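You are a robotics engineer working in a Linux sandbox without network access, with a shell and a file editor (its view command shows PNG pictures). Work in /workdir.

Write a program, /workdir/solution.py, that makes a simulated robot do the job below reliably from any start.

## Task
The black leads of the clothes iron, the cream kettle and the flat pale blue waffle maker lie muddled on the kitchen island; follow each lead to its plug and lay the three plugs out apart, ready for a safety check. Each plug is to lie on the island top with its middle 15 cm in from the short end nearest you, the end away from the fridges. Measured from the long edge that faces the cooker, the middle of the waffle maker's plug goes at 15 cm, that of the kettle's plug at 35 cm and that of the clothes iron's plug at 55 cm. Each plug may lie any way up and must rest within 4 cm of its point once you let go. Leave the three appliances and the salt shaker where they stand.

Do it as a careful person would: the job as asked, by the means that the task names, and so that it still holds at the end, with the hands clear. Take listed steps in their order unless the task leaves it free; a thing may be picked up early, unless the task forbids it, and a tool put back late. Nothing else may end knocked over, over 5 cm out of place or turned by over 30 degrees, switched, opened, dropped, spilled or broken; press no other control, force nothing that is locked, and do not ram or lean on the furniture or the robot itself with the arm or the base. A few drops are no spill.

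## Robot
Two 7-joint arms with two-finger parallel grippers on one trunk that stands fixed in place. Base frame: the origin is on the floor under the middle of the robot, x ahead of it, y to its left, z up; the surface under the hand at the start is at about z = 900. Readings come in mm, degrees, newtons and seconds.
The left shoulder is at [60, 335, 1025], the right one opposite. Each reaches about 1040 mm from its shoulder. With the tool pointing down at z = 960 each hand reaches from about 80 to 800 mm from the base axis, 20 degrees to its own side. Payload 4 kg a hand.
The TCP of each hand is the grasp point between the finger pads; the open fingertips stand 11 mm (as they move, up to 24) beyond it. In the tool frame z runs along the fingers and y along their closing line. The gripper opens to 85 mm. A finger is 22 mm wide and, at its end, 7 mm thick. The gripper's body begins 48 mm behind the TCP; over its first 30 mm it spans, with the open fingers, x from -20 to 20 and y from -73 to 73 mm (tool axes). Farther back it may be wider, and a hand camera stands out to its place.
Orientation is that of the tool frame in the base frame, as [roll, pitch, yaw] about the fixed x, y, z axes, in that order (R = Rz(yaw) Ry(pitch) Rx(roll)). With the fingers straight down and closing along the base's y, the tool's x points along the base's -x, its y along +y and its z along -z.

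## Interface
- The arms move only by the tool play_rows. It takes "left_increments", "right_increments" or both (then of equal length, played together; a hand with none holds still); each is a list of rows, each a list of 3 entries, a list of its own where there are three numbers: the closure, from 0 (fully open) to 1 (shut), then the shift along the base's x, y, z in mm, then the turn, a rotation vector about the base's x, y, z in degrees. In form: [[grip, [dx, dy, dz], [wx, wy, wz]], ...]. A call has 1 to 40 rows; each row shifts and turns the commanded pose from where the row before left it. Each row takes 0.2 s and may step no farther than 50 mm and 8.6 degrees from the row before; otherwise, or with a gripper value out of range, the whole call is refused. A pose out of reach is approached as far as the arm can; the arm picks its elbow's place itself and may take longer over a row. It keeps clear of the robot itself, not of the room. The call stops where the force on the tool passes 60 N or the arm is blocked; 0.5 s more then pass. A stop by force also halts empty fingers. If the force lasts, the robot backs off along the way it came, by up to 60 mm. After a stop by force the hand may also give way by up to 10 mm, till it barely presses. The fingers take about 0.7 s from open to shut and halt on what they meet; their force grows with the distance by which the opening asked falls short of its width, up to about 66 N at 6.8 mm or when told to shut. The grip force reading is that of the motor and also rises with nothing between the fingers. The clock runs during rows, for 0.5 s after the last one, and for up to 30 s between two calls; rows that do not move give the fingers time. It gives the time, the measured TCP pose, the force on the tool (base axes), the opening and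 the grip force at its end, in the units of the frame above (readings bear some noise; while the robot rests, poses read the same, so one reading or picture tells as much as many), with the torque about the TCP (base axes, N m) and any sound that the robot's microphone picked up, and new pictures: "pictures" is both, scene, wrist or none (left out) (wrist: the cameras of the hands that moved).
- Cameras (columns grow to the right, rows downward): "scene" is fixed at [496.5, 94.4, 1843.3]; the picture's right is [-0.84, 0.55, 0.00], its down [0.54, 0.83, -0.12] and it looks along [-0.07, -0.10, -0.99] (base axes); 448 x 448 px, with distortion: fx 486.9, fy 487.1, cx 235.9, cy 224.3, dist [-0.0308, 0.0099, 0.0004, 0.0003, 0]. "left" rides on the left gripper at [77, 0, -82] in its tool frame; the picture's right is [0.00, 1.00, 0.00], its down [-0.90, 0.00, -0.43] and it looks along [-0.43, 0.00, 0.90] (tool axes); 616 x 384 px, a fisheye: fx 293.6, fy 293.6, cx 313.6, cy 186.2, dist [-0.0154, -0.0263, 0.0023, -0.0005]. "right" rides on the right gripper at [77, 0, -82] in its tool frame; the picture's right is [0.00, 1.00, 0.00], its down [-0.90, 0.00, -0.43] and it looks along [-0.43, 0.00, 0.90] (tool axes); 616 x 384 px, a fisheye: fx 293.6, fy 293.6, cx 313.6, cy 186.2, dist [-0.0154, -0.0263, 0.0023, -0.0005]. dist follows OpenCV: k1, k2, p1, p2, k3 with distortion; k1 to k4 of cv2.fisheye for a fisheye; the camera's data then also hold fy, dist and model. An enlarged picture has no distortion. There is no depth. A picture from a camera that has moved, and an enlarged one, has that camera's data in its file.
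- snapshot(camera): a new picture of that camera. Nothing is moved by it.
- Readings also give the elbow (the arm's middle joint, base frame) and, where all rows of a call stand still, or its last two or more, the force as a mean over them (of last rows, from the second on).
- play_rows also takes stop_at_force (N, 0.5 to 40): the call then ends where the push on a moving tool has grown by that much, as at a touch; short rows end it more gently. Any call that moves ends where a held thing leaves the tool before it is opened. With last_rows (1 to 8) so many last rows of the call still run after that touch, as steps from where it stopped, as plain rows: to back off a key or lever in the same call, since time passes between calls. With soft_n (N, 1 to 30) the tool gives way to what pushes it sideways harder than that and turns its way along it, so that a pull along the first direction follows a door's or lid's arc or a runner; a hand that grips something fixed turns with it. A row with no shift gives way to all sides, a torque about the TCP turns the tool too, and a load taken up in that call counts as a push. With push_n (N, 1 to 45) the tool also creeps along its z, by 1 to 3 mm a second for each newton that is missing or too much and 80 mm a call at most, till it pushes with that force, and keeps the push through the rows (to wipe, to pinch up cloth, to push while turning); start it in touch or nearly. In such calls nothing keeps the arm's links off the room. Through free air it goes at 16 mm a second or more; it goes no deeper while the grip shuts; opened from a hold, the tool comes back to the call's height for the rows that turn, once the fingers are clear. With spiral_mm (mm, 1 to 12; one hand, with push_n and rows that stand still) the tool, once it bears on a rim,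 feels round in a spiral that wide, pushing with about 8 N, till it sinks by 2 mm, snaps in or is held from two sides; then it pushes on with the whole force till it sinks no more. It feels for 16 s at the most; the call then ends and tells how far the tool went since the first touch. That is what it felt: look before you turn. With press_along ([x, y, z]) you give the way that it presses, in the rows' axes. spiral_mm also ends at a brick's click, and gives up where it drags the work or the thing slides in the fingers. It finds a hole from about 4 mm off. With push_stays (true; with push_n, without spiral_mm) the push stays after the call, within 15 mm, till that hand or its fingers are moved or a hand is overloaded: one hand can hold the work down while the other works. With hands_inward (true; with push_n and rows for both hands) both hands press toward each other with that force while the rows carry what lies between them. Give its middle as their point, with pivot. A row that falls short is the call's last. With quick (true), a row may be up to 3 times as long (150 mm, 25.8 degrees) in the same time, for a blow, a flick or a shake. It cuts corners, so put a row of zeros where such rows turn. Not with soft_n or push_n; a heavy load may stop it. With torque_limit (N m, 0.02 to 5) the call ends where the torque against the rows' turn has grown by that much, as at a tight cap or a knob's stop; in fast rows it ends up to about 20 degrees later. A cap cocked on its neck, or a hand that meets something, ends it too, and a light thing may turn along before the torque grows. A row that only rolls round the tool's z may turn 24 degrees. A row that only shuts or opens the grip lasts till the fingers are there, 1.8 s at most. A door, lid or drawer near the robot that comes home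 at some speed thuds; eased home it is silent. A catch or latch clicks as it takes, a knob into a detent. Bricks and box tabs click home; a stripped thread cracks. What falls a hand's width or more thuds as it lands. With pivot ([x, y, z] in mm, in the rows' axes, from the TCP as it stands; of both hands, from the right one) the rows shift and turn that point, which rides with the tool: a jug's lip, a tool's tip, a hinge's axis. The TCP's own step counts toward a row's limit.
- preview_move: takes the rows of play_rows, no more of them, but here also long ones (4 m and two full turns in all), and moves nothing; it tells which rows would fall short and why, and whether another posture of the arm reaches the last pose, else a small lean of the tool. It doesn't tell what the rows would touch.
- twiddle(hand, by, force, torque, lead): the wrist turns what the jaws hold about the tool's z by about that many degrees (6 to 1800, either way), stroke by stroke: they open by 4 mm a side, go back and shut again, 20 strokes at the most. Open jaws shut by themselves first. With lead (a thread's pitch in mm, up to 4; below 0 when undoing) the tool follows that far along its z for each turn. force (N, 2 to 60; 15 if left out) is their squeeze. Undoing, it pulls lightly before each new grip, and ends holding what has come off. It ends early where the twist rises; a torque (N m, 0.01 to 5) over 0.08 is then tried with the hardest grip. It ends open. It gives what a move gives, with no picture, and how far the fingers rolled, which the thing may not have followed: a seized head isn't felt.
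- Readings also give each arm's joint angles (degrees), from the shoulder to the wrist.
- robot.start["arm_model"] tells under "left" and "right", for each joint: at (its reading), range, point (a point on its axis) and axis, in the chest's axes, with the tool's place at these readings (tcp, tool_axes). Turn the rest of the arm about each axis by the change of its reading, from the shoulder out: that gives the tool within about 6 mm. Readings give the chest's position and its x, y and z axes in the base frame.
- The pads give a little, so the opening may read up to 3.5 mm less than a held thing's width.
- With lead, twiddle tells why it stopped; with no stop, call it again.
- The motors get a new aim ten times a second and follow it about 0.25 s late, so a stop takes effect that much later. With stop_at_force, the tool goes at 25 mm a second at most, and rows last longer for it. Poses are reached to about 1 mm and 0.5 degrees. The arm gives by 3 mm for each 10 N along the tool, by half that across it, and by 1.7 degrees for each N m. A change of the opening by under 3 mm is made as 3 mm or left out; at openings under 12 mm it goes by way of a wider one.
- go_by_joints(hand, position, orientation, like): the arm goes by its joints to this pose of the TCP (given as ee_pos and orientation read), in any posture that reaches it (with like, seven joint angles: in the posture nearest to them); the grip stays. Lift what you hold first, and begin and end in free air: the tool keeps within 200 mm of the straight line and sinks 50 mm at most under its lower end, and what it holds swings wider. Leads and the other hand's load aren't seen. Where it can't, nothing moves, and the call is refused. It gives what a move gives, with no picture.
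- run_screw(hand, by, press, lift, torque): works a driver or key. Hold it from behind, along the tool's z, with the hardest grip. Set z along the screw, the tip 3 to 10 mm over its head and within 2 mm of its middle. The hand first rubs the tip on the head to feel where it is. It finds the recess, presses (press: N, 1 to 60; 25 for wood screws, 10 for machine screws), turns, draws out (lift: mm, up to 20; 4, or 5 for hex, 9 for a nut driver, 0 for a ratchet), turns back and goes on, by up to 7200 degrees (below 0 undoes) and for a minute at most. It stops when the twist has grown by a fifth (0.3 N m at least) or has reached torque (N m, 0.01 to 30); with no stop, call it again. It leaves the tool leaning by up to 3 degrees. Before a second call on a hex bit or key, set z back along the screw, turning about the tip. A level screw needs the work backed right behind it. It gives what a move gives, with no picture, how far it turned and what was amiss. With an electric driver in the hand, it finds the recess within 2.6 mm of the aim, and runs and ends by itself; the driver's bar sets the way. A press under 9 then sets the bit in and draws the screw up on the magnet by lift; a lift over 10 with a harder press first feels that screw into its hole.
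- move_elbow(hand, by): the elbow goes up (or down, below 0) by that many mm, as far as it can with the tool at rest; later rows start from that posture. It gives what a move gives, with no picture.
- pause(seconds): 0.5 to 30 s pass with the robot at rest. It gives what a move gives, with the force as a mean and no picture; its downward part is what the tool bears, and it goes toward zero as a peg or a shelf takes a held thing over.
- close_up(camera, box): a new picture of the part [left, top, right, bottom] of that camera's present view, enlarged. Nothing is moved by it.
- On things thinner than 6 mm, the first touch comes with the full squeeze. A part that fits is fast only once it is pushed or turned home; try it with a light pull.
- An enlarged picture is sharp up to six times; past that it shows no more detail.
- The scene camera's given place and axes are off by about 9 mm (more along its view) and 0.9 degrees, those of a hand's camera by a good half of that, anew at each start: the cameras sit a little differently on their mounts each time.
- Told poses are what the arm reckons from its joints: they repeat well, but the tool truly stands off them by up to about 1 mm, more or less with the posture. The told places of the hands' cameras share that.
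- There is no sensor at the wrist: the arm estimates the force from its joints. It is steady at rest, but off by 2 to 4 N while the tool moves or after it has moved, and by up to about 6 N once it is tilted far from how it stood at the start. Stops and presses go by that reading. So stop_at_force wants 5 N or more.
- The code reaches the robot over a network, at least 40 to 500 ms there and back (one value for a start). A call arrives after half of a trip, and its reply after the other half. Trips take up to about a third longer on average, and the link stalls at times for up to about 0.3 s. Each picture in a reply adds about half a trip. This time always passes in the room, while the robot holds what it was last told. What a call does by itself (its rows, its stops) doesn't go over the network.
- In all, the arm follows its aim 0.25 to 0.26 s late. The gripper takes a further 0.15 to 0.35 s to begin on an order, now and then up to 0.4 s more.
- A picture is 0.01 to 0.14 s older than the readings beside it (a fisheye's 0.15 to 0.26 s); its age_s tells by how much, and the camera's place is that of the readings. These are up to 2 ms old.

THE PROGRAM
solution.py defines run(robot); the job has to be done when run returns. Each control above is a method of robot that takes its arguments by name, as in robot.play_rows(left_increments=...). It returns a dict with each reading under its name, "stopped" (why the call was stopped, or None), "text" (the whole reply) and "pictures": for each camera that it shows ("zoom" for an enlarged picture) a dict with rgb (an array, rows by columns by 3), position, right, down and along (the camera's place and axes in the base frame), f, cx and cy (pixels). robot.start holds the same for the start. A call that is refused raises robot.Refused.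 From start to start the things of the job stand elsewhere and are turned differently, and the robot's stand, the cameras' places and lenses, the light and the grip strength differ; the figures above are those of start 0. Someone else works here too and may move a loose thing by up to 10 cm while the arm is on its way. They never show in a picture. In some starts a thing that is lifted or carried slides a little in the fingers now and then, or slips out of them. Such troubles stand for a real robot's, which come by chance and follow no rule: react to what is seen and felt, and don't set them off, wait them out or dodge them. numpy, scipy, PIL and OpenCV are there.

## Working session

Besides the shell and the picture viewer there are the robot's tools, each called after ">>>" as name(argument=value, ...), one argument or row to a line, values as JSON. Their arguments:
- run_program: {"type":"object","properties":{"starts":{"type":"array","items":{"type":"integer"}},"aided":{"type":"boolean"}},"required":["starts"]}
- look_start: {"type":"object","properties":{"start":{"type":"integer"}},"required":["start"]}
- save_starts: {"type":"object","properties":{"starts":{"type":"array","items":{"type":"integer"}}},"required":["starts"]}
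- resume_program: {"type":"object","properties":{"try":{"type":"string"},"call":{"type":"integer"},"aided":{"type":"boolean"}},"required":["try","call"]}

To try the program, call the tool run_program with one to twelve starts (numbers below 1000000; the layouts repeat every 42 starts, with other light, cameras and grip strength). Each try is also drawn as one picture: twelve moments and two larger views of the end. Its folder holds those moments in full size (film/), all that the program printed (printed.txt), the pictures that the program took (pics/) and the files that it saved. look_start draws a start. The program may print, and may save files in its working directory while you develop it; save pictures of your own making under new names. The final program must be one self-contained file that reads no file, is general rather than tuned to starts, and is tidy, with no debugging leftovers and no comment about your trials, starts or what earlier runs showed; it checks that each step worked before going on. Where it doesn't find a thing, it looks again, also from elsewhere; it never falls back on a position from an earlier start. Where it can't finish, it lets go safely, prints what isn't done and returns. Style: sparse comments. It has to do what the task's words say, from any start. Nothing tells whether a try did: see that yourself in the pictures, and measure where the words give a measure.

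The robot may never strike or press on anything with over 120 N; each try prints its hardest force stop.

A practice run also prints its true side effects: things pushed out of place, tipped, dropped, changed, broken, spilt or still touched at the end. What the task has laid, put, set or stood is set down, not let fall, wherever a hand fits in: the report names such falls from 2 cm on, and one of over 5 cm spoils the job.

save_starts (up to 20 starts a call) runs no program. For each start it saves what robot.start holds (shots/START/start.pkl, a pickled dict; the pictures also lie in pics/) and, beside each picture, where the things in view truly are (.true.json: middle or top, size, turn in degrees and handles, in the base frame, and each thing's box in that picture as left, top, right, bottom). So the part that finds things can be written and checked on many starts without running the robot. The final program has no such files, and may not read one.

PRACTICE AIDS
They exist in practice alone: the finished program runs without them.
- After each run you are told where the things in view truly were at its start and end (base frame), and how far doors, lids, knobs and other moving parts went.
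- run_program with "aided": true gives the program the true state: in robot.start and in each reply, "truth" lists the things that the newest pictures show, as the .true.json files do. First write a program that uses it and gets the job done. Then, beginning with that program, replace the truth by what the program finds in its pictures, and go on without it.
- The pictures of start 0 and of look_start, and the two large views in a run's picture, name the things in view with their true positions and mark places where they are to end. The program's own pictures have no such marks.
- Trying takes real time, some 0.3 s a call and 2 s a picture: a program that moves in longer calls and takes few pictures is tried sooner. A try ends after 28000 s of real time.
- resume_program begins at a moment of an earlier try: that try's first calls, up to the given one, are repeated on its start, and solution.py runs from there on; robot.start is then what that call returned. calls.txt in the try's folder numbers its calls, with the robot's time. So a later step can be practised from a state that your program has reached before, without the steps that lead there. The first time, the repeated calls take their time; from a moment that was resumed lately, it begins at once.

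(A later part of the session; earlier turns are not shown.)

```bash
cd /workdir/dev; cat vision.py room.py
```

```text
import collections
import copy
import itertools

import cv2
import numpy as np
from scipy import ndimage, optimize, spatial
from scipy.spatial.transform import Rotation

log = print  #dbg
TOP = 900.0
LEAD_RADIUS = 3.5
KETTLE_HEIGHT = 245.0
FINGER = np.array([(85, 42), (150, 36), (200, 125), (280, 125), (280, 220), (140, 220), (85, 120)])
# Tells black plastic from wood and shadow: in each row, the weights of eight features of a pixel, a bias and a sign.
BLACKNESS = np.array([(1.59, 0.92, -3.19, -2.17, 0.19, -1.05, -4.12, 0.30, -0.10, -1),
                      (-0.42, 1.08, 0.04, -0.72, -1.84, 0.49, -0.47, -3.62, 2.67, 1),
                      (-0.59, -2.81, 4.44, -3.57, 5.57, 3.61, -4.01, 3.23, -0.48, 1),
                      (-3.06, -1.56, 1.38, -1.09, 2.62, -0.21, -0.19, 1.73, -1.30, 1),
                      (-2.61, -3.76, -5.53, 0.75, -4.48, 8.93, -0.54, -4.03, 4.45, -1),
                      (5.42, -4.15, -6.84, 0.85, -0.99, 2.10, -5.93, 1.01, 4.76, -1),
                      (-7.68, -5.70, 24.58, 10.47, 10.10, 14.12, -4.03, -2.23, -0.86, -1),
                      (4.10, -2.49, 7.42, -4.23, 6.57, -0.39, 0.02, -1.40, -3.01, 1)], np.float32)
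BLACK_FROM = 0.22


def turn(degrees):
    return Rotation.from_rotvec(degrees, degrees=True).as_matrix()


def dot(a, b):
    return np.einsum("...i,...i", a, b)


def norm(v):
    return np.sqrt(dot(v, v))


def unit(v):
    return v / (norm(v)[..., None] + 1e-12)


def disc(radius):
    return cv2.getStructuringElement(cv2.MORPH_ELLIPSE, (2 * radius + 1, 2 * radius + 1))


def blur(image, sigma):
    return cv2.GaussianBlur(image, (0, 0), sigma)


def kettle_radius(height):
    return 81 - 0.09 * height


def lookup(image, x, y, outside):
    return ndimage.map_coordinates(image, [y, x], order=1, cval=outside, output=np.float32)


class View:
    """A picture with its camera, and the outline of all that is black in it."""

    def __init__(self, picture, camera, mounts):
        self.picture, self.camera, self.mounts = picture, camera, mounts
        self.rgb = picture["rgb"]
        self.nudge = np.zeros(6)
        self.place()
        self._classify()

    def place(self):
        told = Rotation.from_matrix([self.picture[k] for k in ("right", "down", "along")]).as_matrix()
        error = self.mounts[self.camera] + self.nudge
        self.eye = np.asarray(self.picture["position"]) + error[:3] @ told
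        self.axes = turn(error[3:]).T @ told

    def pixel(self, points):
        """Column, row and millimetres per pixel."""
        p = self.picture
        x, y, z = np.moveaxis((points - self.eye) @ self.axes.T, -1, 0)
        r = np.hypot(x, y) + 1e-9
        if p.get("model") == "fisheye":
            k, t = p["dist"], np.arctan2(r, z).clip(max=1.3)
            s = t * t
            gain, far = t * (1 + s * (k[0] + s * (k[1] + s * (k[2] + s * k[3])))) / r, np.hypot(r, z)
        else:
            k, far = p.get("dist", (0, 0)), z.clip(min=1)
            s = ((r / far) ** 2).clip(max=1)
            gain = (1 + s * (k[0] + s * k[1])) / far
        return p["cx"] + p["f"] * gain * x, p["cy"] + p.get("fy", p["f"]) * gain * y, far / p["f"]

    def _classify(self):
        """Colours are judged against the wood, so that light and colour cast drop out."""
        rgb = self.rgb.astype(np.float32)
        soft = blur(rgb, 0.8)
        wood = (soft[..., 0] - soft[..., 2] > 0.25 * soft[..., 0]) & (soft[..., 0] > 45)
        wood.flat[0] = True
        usual = np.median(soft[wood], 0)
        r, g, b = cv2.split(np.log((soft + 3) / (usual + 3)))
        self.blue = (g - r > 0.33) & (g > -0.5)
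        self.wood = (b - r < 0.3) & (g > -0.9)
        self.cream = (b > 0.45) & (b - r > 0.25) & (g - r < 0.36)
        pale, glare = (b - r > 0.22) & (g > -0.25), (b - r > 0.53) & (g - r < 0.42)
        weight = wood.astype(np.float32)
        around = (blur(rgb * weight[..., None], 9) + 1e-3 * usual) / (blur(weight, 9)[..., None] + 1e-3)
        r, g, b = cv2.split(np.log(blur(rgb, 0.6) / around + 0.08))
        red, green, blue = cv2.split(np.log(soft / usual + 0.08))
        ground = cv2.morphologyEx(g, cv2.MORPH_CLOSE, disc(9))
        features = np.dstack([g, b - r, g - r, green, blue - red, cv2.erode(g, disc(2)), cv2.dilate(g, disc(2)), ground, np.ones_like(g)])
        blackness = (features @ BLACKNESS[:, :-1].T).clip(min=0) @ BLACKNESS[:, -1] - BLACK_FROM
        blackness = np.maximum(blackness, 10 * np.minimum(ground - g - 0.4, ground - 0.2))
        self.open = np.ones(g.shape, np.uint8)
        if self.picture.get("model") == "fisheye":
            for side in (-1, 1):
                cv2.fillPoly(self.open, [np.int32(FINGER * (side, 1) + (self.picture["cx"], self.picture["cy"]))], 0)
        self.black = (blackness > 0) * self.open
        # A plug's glossy face may mirror a lamp: a small pale patch, or glare, beside a thick black one.
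        per_mm = self.picture["f"] / (self.eye[2] - TOP)
        _, labels, stats, _ = cv2.connectedComponentsWithStats(pale.astype(np.uint8))
        thin = cv2.distanceTransform(self.black, cv2.DIST_L2, 3) < 7 * per_mm
        near = cv2.distanceTransform(thin.astype(np.uint8), cv2.DIST_L2, 3) < 30 * per_mm
        small = stats[:, cv2.CC_STAT_AREA] < (50 * per_mm) ** 2
        blackness[small[labels] | glare & near | (self.open == 0)] = 3
        mask = np.pad(cv2.resize(blackness, None, fx=2, fy=2, interpolation=cv2.INTER_CUBIC) > 0, 40, constant_values=1).astype(np.uint8)
        inside, outside = (cv2.distanceTransform(m, cv2.DIST_L2, 5) for m in (mask, 1 - mask))
        self.outline = blur(inside - outside, 0.8) / 2

    def shows(self, kind, points):
        x, y, _ = self.pixel(points)
        return lookup(getattr(self, kind), x, y, 0.0)

    def behind(self, kettle, points):
        ray = self.eye - points
        ray = ray * ((TOP + KETTLE_HEIGHT - points[..., 2:]) / ray[..., 2:]).clip(0, 1)
        along = (dot(kettle - points[..., :2], ray[..., :2]) / (dot(ray[..., :2], ray[..., :2]) + 1e-9)).clip(0, 1)
        nearest = points + ray * along[..., None]
        return (along > 0) & (norm(nearest[..., :2] - kettle) < kettle_radius(nearest[..., 2] - TOP) + 3)

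    def within(self, points, kettle=None):
        """How far (mm) points lie inside the outline; what the view can't see counts as inside."""
        x, y, scale = self.pixel(points)
        depth = lookup(self.outline, 2 * x + 40.5, 2 * y + 40.5, 20.0) * scale
        return depth if kettle is None else np.where(self.behind(kettle, points), 20.0, depth)

    def on_plane(self, x, y, z):
        """Points at height z behind pixels of an enlarged picture."""
        p = self.picture
        rays = np.stack([(x - p["cx"]) / p["f"], (y - p["cy"]) / p["f"], np.ones_like(x)], -1) @ self.axes
        return self.eye + rays * ((z - self.eye[2]) / rays[..., 2])[..., None]


def calibrate(views, overview, wanted, kettle, first):
    """Shift and turn the cameras until the leads' centre lines agree in all views."""
    mounts = overview.mounts
    ridge = overview.outline[40:-40, 40:-40]
    y, x = np.nonzero((ridge > 0.5) & (ridge > cv2.dilate(ridge, disc(2)) - 0.15) & (cv2.dilate(ridge, disc(14)) < ridge + 1))
    x, y = x / 2 - 0.25, y / 2 - 0.25
    seeds = overview.on_plane(x, y, TOP + 10)
    keep = wanted(seeds) & (overview.within(seeds) < LEAD_RADIUS + 1.5)
    keep = np.flatnonzero(keep)[np.unique(seeds[keep, :2] // 6, axis=0, return_index=True)[1]]
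    if len(keep) < 30:
        return None
    x, y = x[keep], y[keep]
    hands = [v for v in views if v.camera != "scene"]

    def best_heights(tolerance, heights, shift=0.0):
        points = overview.on_plane(x[:, None], y[:, None], TOP + heights) + shift
        misses = sum(np.log1p(((LEAD_RADIUS - v.within(points)).clip(0, 25) / tolerance) ** 2) for v in hands)
        return points[np.arange(len(x)), misses.argmin(1)], misses.min(1)

    if first:
        shifts = [np.array([a, b, 0.0]) for a in range(-36, 37, 6) for b in range(-36, 37, 6)]
        shift = min(shifts, key=lambda s: best_heights(7.0, np.array([4.0, 14, 26]), s)[1].sum())
        mounts["scene"][:3] += overview.axes @ shift
    names = list(mounts)
    size = 6 * (len(names) + len(views))
    spread = np.concatenate([np.array([3.5, 3.5, 6, 0.35, 0.35, 0.35]) * (2 if n == "scene" else 1) for n in names]
                            + [np.repeat([0.4, 0.06] if v.camera != "scene" else [0.01, 0.01], 3) for v in views])
    if not first:
        spread[:6 * len(names)] /= 20
    error = np.concatenate([mounts[n] for n in names] + [v.nudge for v in views])
    prior = np.zeros(size) if first else error.copy()
    for view in views:
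        view.place()
    for tolerance in (6, 4, 2.5, 1.5, 1, 1) if first else (1.5, 1):
        points, misses = best_heights(tolerance, np.arange(-6.0, 70, 1.5))
        points = points[misses <= np.percentile(misses, 85)]
        for _ in range(5):
            by_point = np.zeros((len(points), len(views), 3))
            by_camera = np.zeros((len(points), len(views), size))
            residual = np.zeros((len(points), len(views)))
            for i, view in enumerate(views):
                around = view.within(points[:, None] + 0.3 * np.vstack([np.zeros(3), np.eye(3), -np.eye(3)]), kettle)
                slope, ray = (around[:, 1:4] - around[:, 4:]) / 0.6, unit(points - view.eye)
                slope -= ray * (slope * ray).sum(1, keepdims=True)
                miss = (LEAD_RADIUS - 1.2 - around[:, 0]).clip(min=0) + 0.8 * norm(slope)
                weight = (around[:, 0] < LEAD_RADIUS + 0.8) * (norm(slope) < 2) / np.hypot(tolerance, miss)
                residual[:, i], by_point[:, i] = weight * miss, weight[:, None] * unit(slope)
                lever = np.hstack([by_point[:, i] @ view.axes.T,
                                   np.radians(np.cross(points - view.eye, by_point[:, i])) @ view.axes.T])
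                for block in (names.index(view.camera), len(names) + i):
                    by_camera[:, i, 6 * block:6 * block + 6] = -lever
            inverse = np.linalg.inv(by_point.transpose(0, 2, 1) @ by_point + np.eye(3) * 0.02 / tolerance ** 2)
            solve = inverse @ by_point.transpose(0, 2, 1)
            free = by_camera - by_point @ (solve @ by_camera)
            matrix = np.einsum("kvi,kvj->ij", free, by_camera, optimize=True) + np.diag(spread ** -2.0)
            pull = np.einsum("kvi,kv->i", free, residual) + (prior - error) / spread ** 2
            step = np.linalg.solve(matrix, pull)
            points = points + (solve @ (residual - by_camera @ step)[..., None])[..., 0]
            error += step
            for owner, values in zip([mounts[n] for n in names] + [v.nudge for v in views], error.reshape(-1, 6)):
                owner[:] = values
            for view in views:
                view.place()
    return float(np.median(np.min([v.within(points, kettle) for v in views], 0)))


class Hull:
    """How deep each point near the island top lies inside the black outlines of all views."""

    CELL = 2.0
    LOW = np.array([-40.0, -40.0, -6.0])
    SHAPE = (124, 196, 44)

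    def __init__(self, views, island, kettle):
        self.views, self.island, self.kettle = views, island, kettle
        self.grid = np.full(2 * np.array(self.SHAPE), -4.0, np.float32)
        slab = np.indices((4, *self.SHAPE[1:])).reshape(3, -1).T
        for start in range(0, self.SHAPE[0], 4):
            coarse = slab + (start, 0, 0)
            near = coarse[self.measure(self.LOW + self.CELL * (2 * coarse + 0.5), -4.5) > -4.5]
            fine = (2 * near[:, None] + np.indices((2, 2, 2)).reshape(3, -1).T).reshape(-1, 3)
            self.grid[tuple(fine.T)] = self.measure(self.LOW + self.CELL * fine, -4.0).clip(min=-4)

    def measure(self, points, floor=-30.0):
        """One view alone counts for little, as a highlight may break a lead's outline in it."""
        world = self.island.to_base(points.reshape(-1, 3))
        least, second = np.full((2, len(world)), 20.0)
        live = np.arange(len(world))
        for view in self.views:
            depth = view.within(world[live], self.kettle)
            second[live] = np.minimum(second[live], np.maximum(least[live], depth))
            least[live] = np.minimum(least[live], depth)
            live = live[second[live] > floor]
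        depth = np.maximum((least + second) / 2, np.minimum(second - 1.5, 1.0) + 0.15 * least.clip(max=0))
        return np.where(second > floor, depth, floor).reshape(points.shape[:-1])

    def witnesses(self, points):
        """In how many views the points lie near a black outline, not hidden or lost in a wide black patch."""
        world = self.island.to_base(points)
        return sum(view.within(world, self.kettle) < 19 for view in self.views)

    def at(self, points):
        index = np.moveaxis((points - self.LOW) / self.CELL, -1, 0)
        return ndimage.map_coordinates(self.grid, index.reshape(3, -1), order=1, cval=-4.0).reshape(index.shape[1:])

    def cells(self, least):
        index = np.argwhere(self.grid >= least)
        return self.LOW + self.CELL * index, self.grid[tuple(index.T)]


class Island:
    """Axes at the near corner: u in from the short end, v in from the cooker's edge, z up."""

    def __init__(self, corner, heading):
        self.origin, self.heading = np.array([*corner, TOP]), heading
        self.axes = turn([0, 0, heading]).T

    def to_base(self, points):
        return self.origin + np.asarray(points) @ self.axes

    def from_base(self, points):
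        return (points - self.origin) @ self.axes.T


from vision import *


def colours(view, points):
    """Colours at the points; NaN where they are out of the picture."""
    x, y, _ = view.pixel(points)
    return np.stack([lookup(view.rgb[..., k], x, y, np.nan) for k in range(3)], -1)


def find_island(views, guess, reach, swing):
    """The short end and the cooker's edge are the innermost long, straight lines on the top."""
    offsets = np.arange(-reach - 4, reach + 101, 2.0)

    def edge(frame, across, stretch):
        points = np.zeros((len(offsets), len(stretch), 3))
        points[..., across], points[..., 1 - across] = offsets[:, None], stretch
        contrast = []
        for view in views:
            colour = np.log(colours(view, frame.to_base(points)) + 20)
            contrast.append(np.tanh((norm(colour[2:] - colour[:-2]) / 0.16) ** 2))
        contrast = np.hstack(contrast)
        line = np.nansum(contrast, 1) / (np.isfinite(contrast).sum(1) + 10)
        score = [line[i] - 0.8 * line[i + 6:i + 48].max() for i in range(reach + 2)]
        best = np.argmax(score)
        near = slice(max(best - 3, 0), best + 4)
        weight = (line[near] - 0.7 * line[best]).clip(min=0) + 1e-9
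        return offsets[1:][near] @ weight / weight.sum(), score[best], line[best]

    found = []
    for heading in guess.heading + np.linspace(-swing, swing, 41 if swing > 5 else 13):
        frame = Island(guess.origin[:2], heading)
        u, end, a = edge(frame, 0, np.arange(60.0, 640, 8))
        v, side, b = edge(frame, 1, u + np.arange(10.0, 380, 6))
        found.append((end + side + a + b, min(end, side), Island(frame.to_base([u, v, 0])[:2], heading)))
    return max(found, key=lambda f: f[0])[1:]


def circle(count):
    angles = np.linspace(0, 2 * np.pi, count, endpoint=False)
    return np.column_stack([np.cos(angles), np.sin(angles), np.zeros(count)])


def grid(*axes):
    return np.stack(np.meshgrid(*axes, indexing="ij"), -1).astype(float)


def find_kettle(views, guess, reach):
    """The axis of the circle along which the cream body meets the black base, and how plain that is."""
    centre, ring = np.array([*guess, TOP]), circle(36)
    for reach, step, band in ((reach, 6, 8), (8, 1, 4)):
        centres = centre + grid(*[np.arange(-reach, reach + 1, step)] * 2, [0]).reshape(-1, 3)
        score = np.zeros(len(centres))
        for view in views:
            facing = ring[ring @ unit(view.eye - centre) > -0.15]
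            cream = view.shows("cream", centres[:, None] + (78 - band) * facing + (0, 0, 30 + band))
            score += (cream * view.shows("black", centres[:, None] + (78 + band) * facing + (0, 0, 30 - band))).sum(1)
        centre = centres[score >= 0.97 * score.max()].mean(0)
    return centre[:2], score.max()


def kettle_points(views, kettle):
    """Points on the body, the black handle and the spout opposite it."""
    ring, heights = circle(36), grid([0], [0], np.arange(10, KETTLE_HEIGHT, 12)).reshape(-1, 1, 3) + (*kettle, TOP)
    grip = heights[8:15] + 125 * ring
    handle = ring[sum(2 * v.shows("black", grip) - v.shows("open", grip) for v in views).sum(0).argmax()]
    parts = [heights + (kettle_radius(heights[..., 2:] - TOP) + 2) * ring, heights[:2] + 90 * ring, heights[-1] + 40 * ring]
    parts += [heights[4:] + r * turn([0, 0, a]) @ handle for r in (100, 120, 140) for a in (-10, 0, 10)]
    parts += [heights[-5:] - r * handle for r in (95, 110)]
    return np.vstack([part.reshape(-1, 3) for part in parts])


def find_blue(views, island, kettle):
    """Points that fill the waffle maker, and the other blue things (the iron)."""
    points = island.to_base(grid(np.arange(100, 560, 5), np.arange(-20, 720, 5), np.arange(15, 130, 10)))
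    wood, blue, black = sum(np.array([v.shows(kind, points) for kind in ("wood", "blue", "black")]) * ~v.behind(kettle, points)
                            for v in views)
    bluish = (blue - (0.4 * black).clip(min=1.5))[..., :3].sum(2, keepdims=True) > 0
    solid = np.logical_and.accumulate(wood < 1.3, 2) & bluish
    labels, _ = ndimage.label(ndimage.binary_opening(solid[..., 2] & (norm(points[:, :, 0, :2] - kettle) > 95)))
    areas = 25 * np.bincount(labels[labels > 0], minlength=1)
    if areas.max() < 16000:
        return None
    largest = labels == areas.argmax()
    return points[solid & largest[..., None]], points[solid & ((areas > 3500)[labels] & ~largest)[..., None]]


def find_outlets(waffle, kettle):
    """Where the leads leave the waffle maker's back, near its corner, and the kettle's base (the island's axes)."""
    u, v, _ = waffle.round().T
    back = np.mean(np.percentile([u[v == row].min() for row in np.unique(v)], (20, 35, 50)))
    side = np.mean(np.percentile([v[u == row].max() for row in np.unique(u[u < back + 80])], (40, 60, 80)))
    return np.array([(back + 2, side - 29, 20), (kettle[0] - 88, kettle[1] + 2, 10)])
```

```bash
cd /workdir/dev; cat leads.py arms.py
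```

```text
from room import *

WIDTH = 700.0
BODY = np.array([18.0, 20.0, 11.5])
SLEEVE = np.array([0.0, -33.0, 1.0])
BALLS = np.array([(13 * x, 15 * y, 7 * z, 5.0 - 0.6 * (abs(x) + abs(y))) for x in (-1, 0, 1) for y in (-1, 0, 1) for z in (-1, 1)]
                 + [(0, y, 1, 3.4) for y in (-22, -24, -26, -28, -30)] + [(0, -34, 1, 1.5)])
BESIDE = np.array([(24 * x, y, z) for x in (-1, 1) for y in (-12, 12) for z in (0, 8)] + [(x, 26, 4) for x in (-12, 0, 12)]
                  + [(16 * x, -28, 4) for x in (-1, 1)] + [(14 * x, y, 22) for x in (-1, 1) for y in (-15, 15)])
STEP = 5.0
WAFFLE, KETTLE, IRON = range(3)
LENGTHS = (445.0, 320.0)


class Plug:
    """The body's centre and axes: x across, the sleeve along -y, z along the pins."""

    def __init__(self, centre, axes, misfit):
        self.centre, self.axes, self.misfit = centre, axes, misfit
        self.lead, self.traced = None, False

    def points(self, local):
        return self.centre + local @ self.axes.T

    def curve(self):
        """The lead from its far end to the plug's centre."""
        return np.vstack([self.lead[::2][::-1], self.centre])

    def distance(self, points):
        return norm((np.abs((points - self.centre) @ self.axes) - BODY).clip(min=0))


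def fit_plug(hull, centre):
    """Distinct poses in which body and sleeve lie within the outlines, the best first."""
    angles = [(roll, pitch, yaw) for roll in (0, -45, 45, 90) for pitch in range(-75, 90, 25) for yaw in range(0, 360, 20)]
    axes = Rotation.from_euler("yxz", angles, degrees=True).as_matrix()
    centres = np.tile(centre, (len(axes), 1))
    for keep, steps in ((200, 3), (60, 6), (60, 12)):
        for _ in range(steps):
            levers = BALLS[:, :3] @ axes.transpose(0, 2, 1)
            depth = hull.at((centres[:, None] + levers)[:, :, None] + np.vstack([np.zeros(3), np.eye(3)]) * 0.7)
            miss = (BALLS[:, 3] + 0.6 - depth[..., 0]).clip(min=0)
            slope = (depth[..., 1:] - depth[..., :1]) / 0.7 * (miss > 0)[..., None]
            rows = np.concatenate([slope, np.radians(np.cross(levers, slope))], -1)
            across = rows.transpose(0, 2, 1)
            step = np.linalg.solve(across @ rows + np.diag([1, 1, 1, 0.1, 0.1, 0.1]), across @ miss[..., None])[..., 0]
            centres, axes = centres + step[:, :3], turn(step[:, 3:]) @ axes
        misfit = (miss ** 2).sum(1)
        best = np.argsort(misfit)[:keep]
        centres, axes, misfit = centres[best], axes[best], misfit[best]
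    axes[axes[:, 2, 2] < 0] *= (-1, 1, -1)
    blur = (hull.at(centres[:, None] + BESIDE @ axes.transpose(0, 2, 1)) / 4 + 0.5).clip(0, 1).mean(1)
    misfit += 300 * blur ** 2 + 30 * (1 - axes[:, 2, 2])
    poses = []
    for i in np.argsort(misfit):
        if misfit[i] < 1.3 * misfit.min() + 25 and all(axes[i, :, 1] @ pose.axes[:, 1] < 0.85 for pose in poses):
            poses.append(Plug(centres[i], axes[i], misfit[i]))
    return poses[:4]


def find_plugs(hull, clear):
    points, depth = hull.cells(6.0)
    keep = (clear(points) > 12) & (points[:, 2] > 8) & (points[:, 2] < 70)
    points, depth = points[keep], depth[keep]
    keep = hull.witnesses(points) >= 4
    points, depth = points[keep], depth[keep]
    found = []
    for _ in range(12):
        if not len(points):
            break
        peak = points[depth.argmax()]
        poses = fit_plug(hull, points[(norm(points - peak) < 14) & (depth > depth.max() - 2.5)].mean(0))
        if poses[0].misfit < 190 and clear(poses[0].centre) > 10 and all(norm(poses[0].centre - other[0].centre) > 8 for other in found):
            found.append(poses)
        keep = (norm(points - peak) > 14) & (poses[0].distance(points) > 4)
        points, depth = points[keep], depth[keep]
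    return sorted(found, key=lambda poses: poses[0].misfit)[:5]


class Tracer:
    """Follows the leads from the plugs through the hull, and picks the set that explains most of what is seen."""

    TURNS = np.vstack([np.zeros((1, 3))] + [np.tan(np.radians(a)) * circle(n) for a, n in ((8, 6), (18, 8), (33, 8))])[:, :2]

    def __init__(self, hull, kettle, outlets, solid):
        self.hull, self.kettle, self.outlets, self.solid = hull, kettle, outlets, spatial.cKDTree(solid)
        self.plugs = find_plugs(hull, self.clear)
        self.cores = [poses[0] for poses in self.plugs if poses[0].misfit < self.plugs[0][0].misfit + 55]
        crest = (hull.grid > 0.3) & (hull.grid > ndimage.maximum_filter(hull.grid, 3) - 0.5)
        points = hull.LOW + hull.CELL * np.argwhere(crest & (ndimage.maximum_filter(hull.grid, 7) < 5.5))
        points = points[(self.clear(points) > 2) & (points[:, 2] > -1) & (hull.witnesses(points) >= 4)]
        for plug in self.cores:
            points = points[plug.distance(points) > 6]
        self.crest = spatial.cKDTree(points)
        marks = np.ones(len(points), bool)
        for i in np.argsort(-hull.at(points)):
            if marks[i]:
                marks[self.crest.query_ball_point(points[i], STEP)] = False
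                marks[i] = True
        self.marks = points[marks]
        self.mark_tree, self.nothing = spatial.cKDTree(self.marks), np.zeros(len(self.marks), bool)

    def inland(self, points):
        u, v = points[..., 0], points[..., 1]
        return np.minimum.reduce([u, v, WIDTH - v, self.kettle[0] + 20 - u])

    def clear(self, points):
        """The distance from the appliances and from the rim of the place where the plugs lie."""
        kettle = norm(points[..., :2] - self.kettle) - np.where(points[..., 2] < 26, 90, kettle_radius(points[..., 2]))
        solid = self.solid.query(points, distance_upper_bound=40)[0] - 20 * (points[..., 0] > self.kettle[0] - 45)
        return np.minimum.reduce([self.inland(points), kettle, solid])

    def follow(self, paths, heading, cost):
        """Beam search; gives (cost, start, path) for the paths that reach each appliance."""
        start, ends, paths = np.arange(len(paths)), ([], [], []), paths[:, None]
        for count in range(280):
            side = unit(np.cross(heading, (0.01, 0.02, 1)))
            turns = self.TURNS @ np.stack([side, np.cross(heading, side)], 1)
            parent = np.repeat(np.arange(len(paths)), len(self.TURNS))
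            heading, bend = unit(heading[:, None] + turns).reshape(-1, 3), np.arctan(norm(turns)).ravel()
            tip = paths[parent, -1] + STEP * heading
            depth = self.hull.at(tip)
            cost = cost[parent] + 9 * bend ** 2 + 20 * bend ** 4 + 0.25 * (2.2 - depth).clip(min=0) ** 2 + 0.1 * (2.5 - tip[:, 2]).clip(min=0) ** 2
            live = np.flatnonzero((depth > -3.5) & (cost < min(cost.min() + 45, 110 + 0.8 * count)))
            parent, heading, tip, cost = parent[live], heading[live], tip[live], cost[live]
            cost += 0.3 * (self.crest.query(tip, distance_upper_bound=3.0)[0] > 3)
            radius = norm(tip[:, :2] - self.kettle)
            cost += np.minimum(90 - radius, np.maximum(25 - tip[:, 2], kettle_radius(tip[:, 2]) + 2 - radius)).clip(min=0) ** 2 * 0.1
            for plug in self.cores:
                cost += 0.2 * (BODY - np.abs((tip - plug.centre) @ plug.axes)).min(1).clip(min=0) ** 2
            order = np.argsort(cost)
            state = np.column_stack([tip[order] // 2.5, np.round(heading[order] * 4), start[parent[order]] % 4])
            order = order[np.sort(np.unique(state @ np.sqrt([2, 3, 5, 7, 11, 13, 17]), return_index=True)[1])]
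            cell = (tip[order] // 10) @ (1e4, 1e2, 1)
            by_cell = np.argsort(cell, kind="stable")
            rank = np.arange(len(cell)) - np.searchsorted(cell[by_cell], cell[by_cell])
            order = order[np.sort(by_cell[rank < 10])][:500]
            if count > 4:
                order = order[norm(paths[parent[order], :-3] - tip[order, None]).min(1) > 5]
            if not len(order):
                break
            tip, heading, cost, start = tip[order], heading[order], cost[order], start[parent[order]]
            paths = np.concatenate([paths[parent[order]], tip[:, None]], 1)
            for i in np.flatnonzero((self.inland(tip) < 0) & (count > 5))[:12]:
                ends[IRON].append((cost[i] + 25 * (radius[order[i]] < 105), start[i], paths[i].copy()))
            for kind, (outlet, length) in enumerate(zip(self.outlets, LENGTHS)):
                gap = norm(outlet - tip)
                ahead = dot(outlet - tip, heading)
                total = cost + 0.03 * (gap ** 2 - ahead ** 2) + 10 * np.log1p(((STEP * (count + 1) + gap - length) / 15) ** 2)
                near = np.flatnonzero((ahead > 0) & (gap > 15) & (gap < 22))
                for i in near[np.argsort(total[near])[:12]]:
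                    ends[kind].append((total[i], start[i], np.vstack([paths[i], np.linspace(tip[i], outlet, 4)[1:]])))
            going = (self.inland(tip) > -12) & (radius[order] > kettle_radius(tip[:, 2]) - 3)
            if not going.any():
                break
            paths, heading, cost, start = paths[going], heading[going], cost[going], start[going]
        return ends

    def distinct(self, ends):
        """The best paths along different routes, each with the marks that it explains."""
        if not ends:
            return []
        nearest = self.mark_tree.query(np.vstack([end[2] for end in ends]), k=4, distance_upper_bound=4.6)[1]
        covered = np.zeros((len(ends), len(self.marks) + 1), bool)
        covered[np.repeat(np.arange(len(ends)), [len(end[2]) for end in ends])[:, None], nearest] = True
        covered, (cost, start) = covered[:, :-1], np.array([end[:2] for end in ends]).T
        routes = []
        for worth, apart in ((0.3, 5), (1.2, 5), (0.3, 20), (1.2, 20)):
            score = cost - worth * covered.sum(1)
            for _ in range(7):
                best = score.argmin()
                routes.append(best)
                score[(start == start[best]) & ((covered ^ covered[best]).sum(1) <= apart)] = np.inf
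        return [(*ends[i], covered[i]) for i in set(routes)]

    def routes(self, poses):
        """For each appliance, the likely routes from this plug; a straight line stands in where none is found."""
        sleeves = np.array([pose.points(SLEEVE) for pose in poses])
        ends = self.follow(sleeves, np.array([-pose.axes[:, 1] for pose in poses]), np.array([0.4 * pose.misfit for pose in poses]))
        return [self.distinct(found) + [(110 + 0.4 * poses[0].misfit, 0, np.array([sleeves[0], outlet]), self.nothing)]
                for found, outlet in zip(ends, [*self.outlets, (0, sleeves[0, 1], 5)])]

    def solve(self):
        """Every way to name the plugs: (cost, the three plugs, the stretch of lead that only passes through)."""
        options = [self.routes(poses) for poses in self.plugs] + [[[(200.0, 0, None, self.nothing)]] * 3]
        rim = self.marks[self.inland(self.marks) < 12]
        through = [(0.0, 0, np.zeros((0, 3)), self.nothing)]
        if len(rim):
            ends = self.follow(np.repeat(rim, 16, 0), np.tile(circle(16), (len(rim), 1)), np.zeros(16 * len(rim)))
            through += self.distinct([(cost, 0, path) for cost, _, path in ends[IRON]])
        results = []
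        for picks in itertools.product(range(len(options)), repeat=3):
            found = [(self.plugs + [None])[i] for i in picks]
            if any(norm(a[0].centre - b[0].centre) < 22 for a, b in itertools.combinations(filter(None, found), 2)):
                continue
            sets = [options[i][kind] for kind, i in enumerate(picks)] + [through]
            covers = [np.array([route[3] for route in routes], np.float32) for routes in sets]
            index = np.ix_(*[range(len(routes)) for routes in sets])
            total = sum((np.array([route[0] for route in routes]) - 1.5 * cover.sum(1))[i] for routes, cover, i in zip(sets, covers, index))
            for a, b in itertools.combinations(range(4), 2):
                total = total + 2.5 * (covers[a] @ covers[b].T)[index[a], index[b]]
            chosen = [routes[i] for routes, i in zip(sets, np.unravel_index(total.argmin(), total.shape))]
            plugs = [poses and copy.copy(poses[route[1]]) for poses, route in zip(found, chosen)]
            for plug, route in zip(plugs, chosen):
                if plug:
                    plug.lead, plug.traced = route[2], len(route[2]) > 2
            results.append((float(total.min()), plugs, chosen[3][2]))
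        return sorted(results, key=lambda result: result[0])
from leads import *

SIDE = {"left": 1, "right": -1}
DOWN = np.diag([-1.0, 1.0, -1.0])
PARK = {"left": np.array([420.0, 540, 1120, 250, 0, 0]), "right": np.array([420.0, -540, 1120, -75, 0, 0])}
# Balls (x, y, z, radius in tool axes) that cover the fingers, the wrist and the camera.
HAND = np.array([(0, side * y, z, r) for side in (-1, 1) for y, z, r in ((36, 0, 13), (40, -25, 16), (50, -55, 23))]
                + [(0, 0, -75, 32), (0, 0, -115, 45), (0, 0, -160, 48), (0, 0, -220, 48), (0, 0, -300, 55),
                   (77, 0, -82, 27), (50, 0, -110, 25), (58, -28, -165, 28), (58, 28, -165, 28)], float)


def wrap(degrees):
    return (degrees + 180) % 360 - 180


def bearing(v):
    return np.degrees(np.arctan2(v[..., 1], v[..., 0]))


def tool_axes(pose):
    """A pose is x, y, z, the unwrapped yaw, and the lean as a turn about the base's x and y."""
    flat = np.reshape(pose, (-1, 6))
    return (turn(flat[:, [4, 5, 3]] * (1, 1, 0)) @ turn(flat[:, 3:4] * (0, 0, 1)) @ DOWN).reshape(*pose.shape[:-1], 3, 3)


def shoulder(hand):
    return np.array([60.0, 335 * SIDE[hand], 1025])


def middle_yaw(hand, position):
    return bearing(position - shoulder(hand)) + 180 * SIDE[hand]


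def pose_of(hand, position, axes, roll=0.0):
    """The pose with these axes for which the last joint stands nearest to `roll`."""
    pivot = np.cross((0, 0, -1.0), axes[..., 2])
    lean = unit(pivot) * np.degrees(np.arctan2(norm(pivot), -axes[..., 2, 2]))[..., None]
    near = middle_yaw(hand, position) - SIDE[hand] * roll
    yaw = near + wrap(bearing((turn(-lean) @ axes @ DOWN)[..., 0]) - near)
    return np.concatenate([position, yaw[..., None], lean[..., :2]], -1)


def drawn_back(pose, distance):
    return pose - distance * np.concatenate([tool_axes(pose)[..., 2], 0 * pose[..., 3:]], -1)


def strain(hand, pose):
    """0 for poses that the arm takes easily, about 1 at its limits."""
    axes = tool_axes(pose)
    reach = pose[..., :3] - 309.5 * axes[..., 2] - shoulder(hand)
    span, out = norm(reach), unit(reach)
    along = (421 ** 2 - 314 ** 2 + span ** 2) / (2 * span)
    elbow = along[..., None] * out + np.sqrt((421 ** 2 - along ** 2).clip(min=0))[..., None] * unit((0, 0, 1) - out * out[..., 2:])
    forearm = unit(reach - elbow)
    bend, hinge = np.degrees(np.arccos((forearm * axes[..., 2]).sum(-1))), np.cross(forearm, axes[..., 2])
    near = SIDE[hand] * (middle_yaw(hand, pose[..., :3]) - pose[..., 3])
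    roll = np.degrees(np.arctan2((np.cross(hinge, axes[..., 1]) * axes[..., 2]).sum(-1), (hinge * axes[..., 1]).sum(-1)))
    roll = near + wrap(180 + SIDE[hand] * roll - near)
    return np.maximum.reduce([(span - 715) / 15, (bend - 105) / 10, (25 - bend) / 10, (abs(roll) - 155) / 15, 0 * span])


def hand_balls(pose):
    return pose[..., None, :3] + HAND[:, :3] @ np.swapaxes(tool_axes(pose), -1, -2)


def between(poses, count):
    return np.vstack([np.linspace(a, b, count) for a, b in zip(poses, poses[1:])])


def finger_tip(opening):
    """How far the fingertips stand beyond the TCP."""
    return 24 - 13 * (opening / 85) ** 2.2


class Arms:
    def __init__(self, robot):
        self.robot, self.reading = robot, robot.start
        self.closure = {hand: 0.0 for hand in SIDE}

    def pose(self, hand):
        axes = Rotation.from_euler("xyz", self.reading[hand + "_orientation"], degrees=True).as_matrix()
        return pose_of(hand, np.array(self.reading[hand + "_ee_pos"]), axes, self.reading[hand + "_joint angles"][6])

    def still(self, hand, count):
        return [[self.closure[hand], [0, 0, 0], [0, 0, 0]]] * count

    def rows(self, hand, way, step=45.0, swing=8.0):
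        poses = [self.pose(hand)]
        for target in way:
            change = target - poses[-1]
            count = int(np.ceil(max(norm(change[:3]) / step, (abs(change[3]) + norm(change[4:])) / swing, 1e-3 * (len(poses) == 1))))
            poses.extend(np.linspace(poses[-1], target, count + 1)[1:])
        poses = np.array(poses)
        axes = tool_axes(poses)
        turns = Rotation.from_matrix(axes[1:] @ axes[:-1].transpose(0, 2, 1)).as_rotvec(degrees=True)
        return [[self.closure[hand], shift.tolist(), w.tolist()] for shift, w in zip(np.diff(poses[:, :3], axis=0), turns)]

    def play(self, rows, pictures=None, **options):
        """Returns why the rows were stopped, or None."""
        count = max(map(len, rows.values()))
        rows = {hand + "_increments": own + self.still(hand, count - len(own)) for hand, own in rows.items()}
        for i in range(0, count, 40):
            if pictures and i + 40 >= count:
                options["pictures"] = pictures
            self.reading = self.robot.play_rows(**{name: own[i:i + 40] for name, own in rows.items()}, **options)
            if self.reading["stopped"]:
                log('   stopped', self.reading["stopped"].split(';')[0].replace('the force on the tool changed by as much as was asked', 'F'), [self.reading[h[:-11] + '_force'] for h in rows])  #dbg
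                break
        return self.reading["stopped"]

    def move(self, hand, way, step=45.0, swing=8.0, **options):
        return self.play({hand: self.rows(hand, way, step, swing)}, **options)

    def jaws(self, hand, opening):
        self.closure[hand] = float(np.clip(1 - opening / 85, 0, 1))
        self.play({hand: self.still(hand, 2)})
        return self.reading[hand + "_opening"]

    def arrived(self, hand, pose):
        return np.abs(self.pose(hand) - pose).max() < 5

    def unwind(self, hand):
        """The upper arm drifts round its own axis over many moves; this sets it back."""
        joints = self.reading[hand + "_joint angles"]
        if abs(joints[2]) > 65:
            try:
                self.reading = self.robot.go_by_joints(
                    hand=hand, position=self.reading[hand + "_ee_pos"], orientation=self.reading[hand + "_orientation"],
                    like=[float(bearing(self.pose(hand)[:3] - shoulder(hand))), 14, 0, 80, 0, 86, joints[6]])
            except self.robot.Refused:
                pass
            log('   unwind', hand, np.round(joints), np.round(self.reading[hand + "_joint angles"]))  #dbg
```

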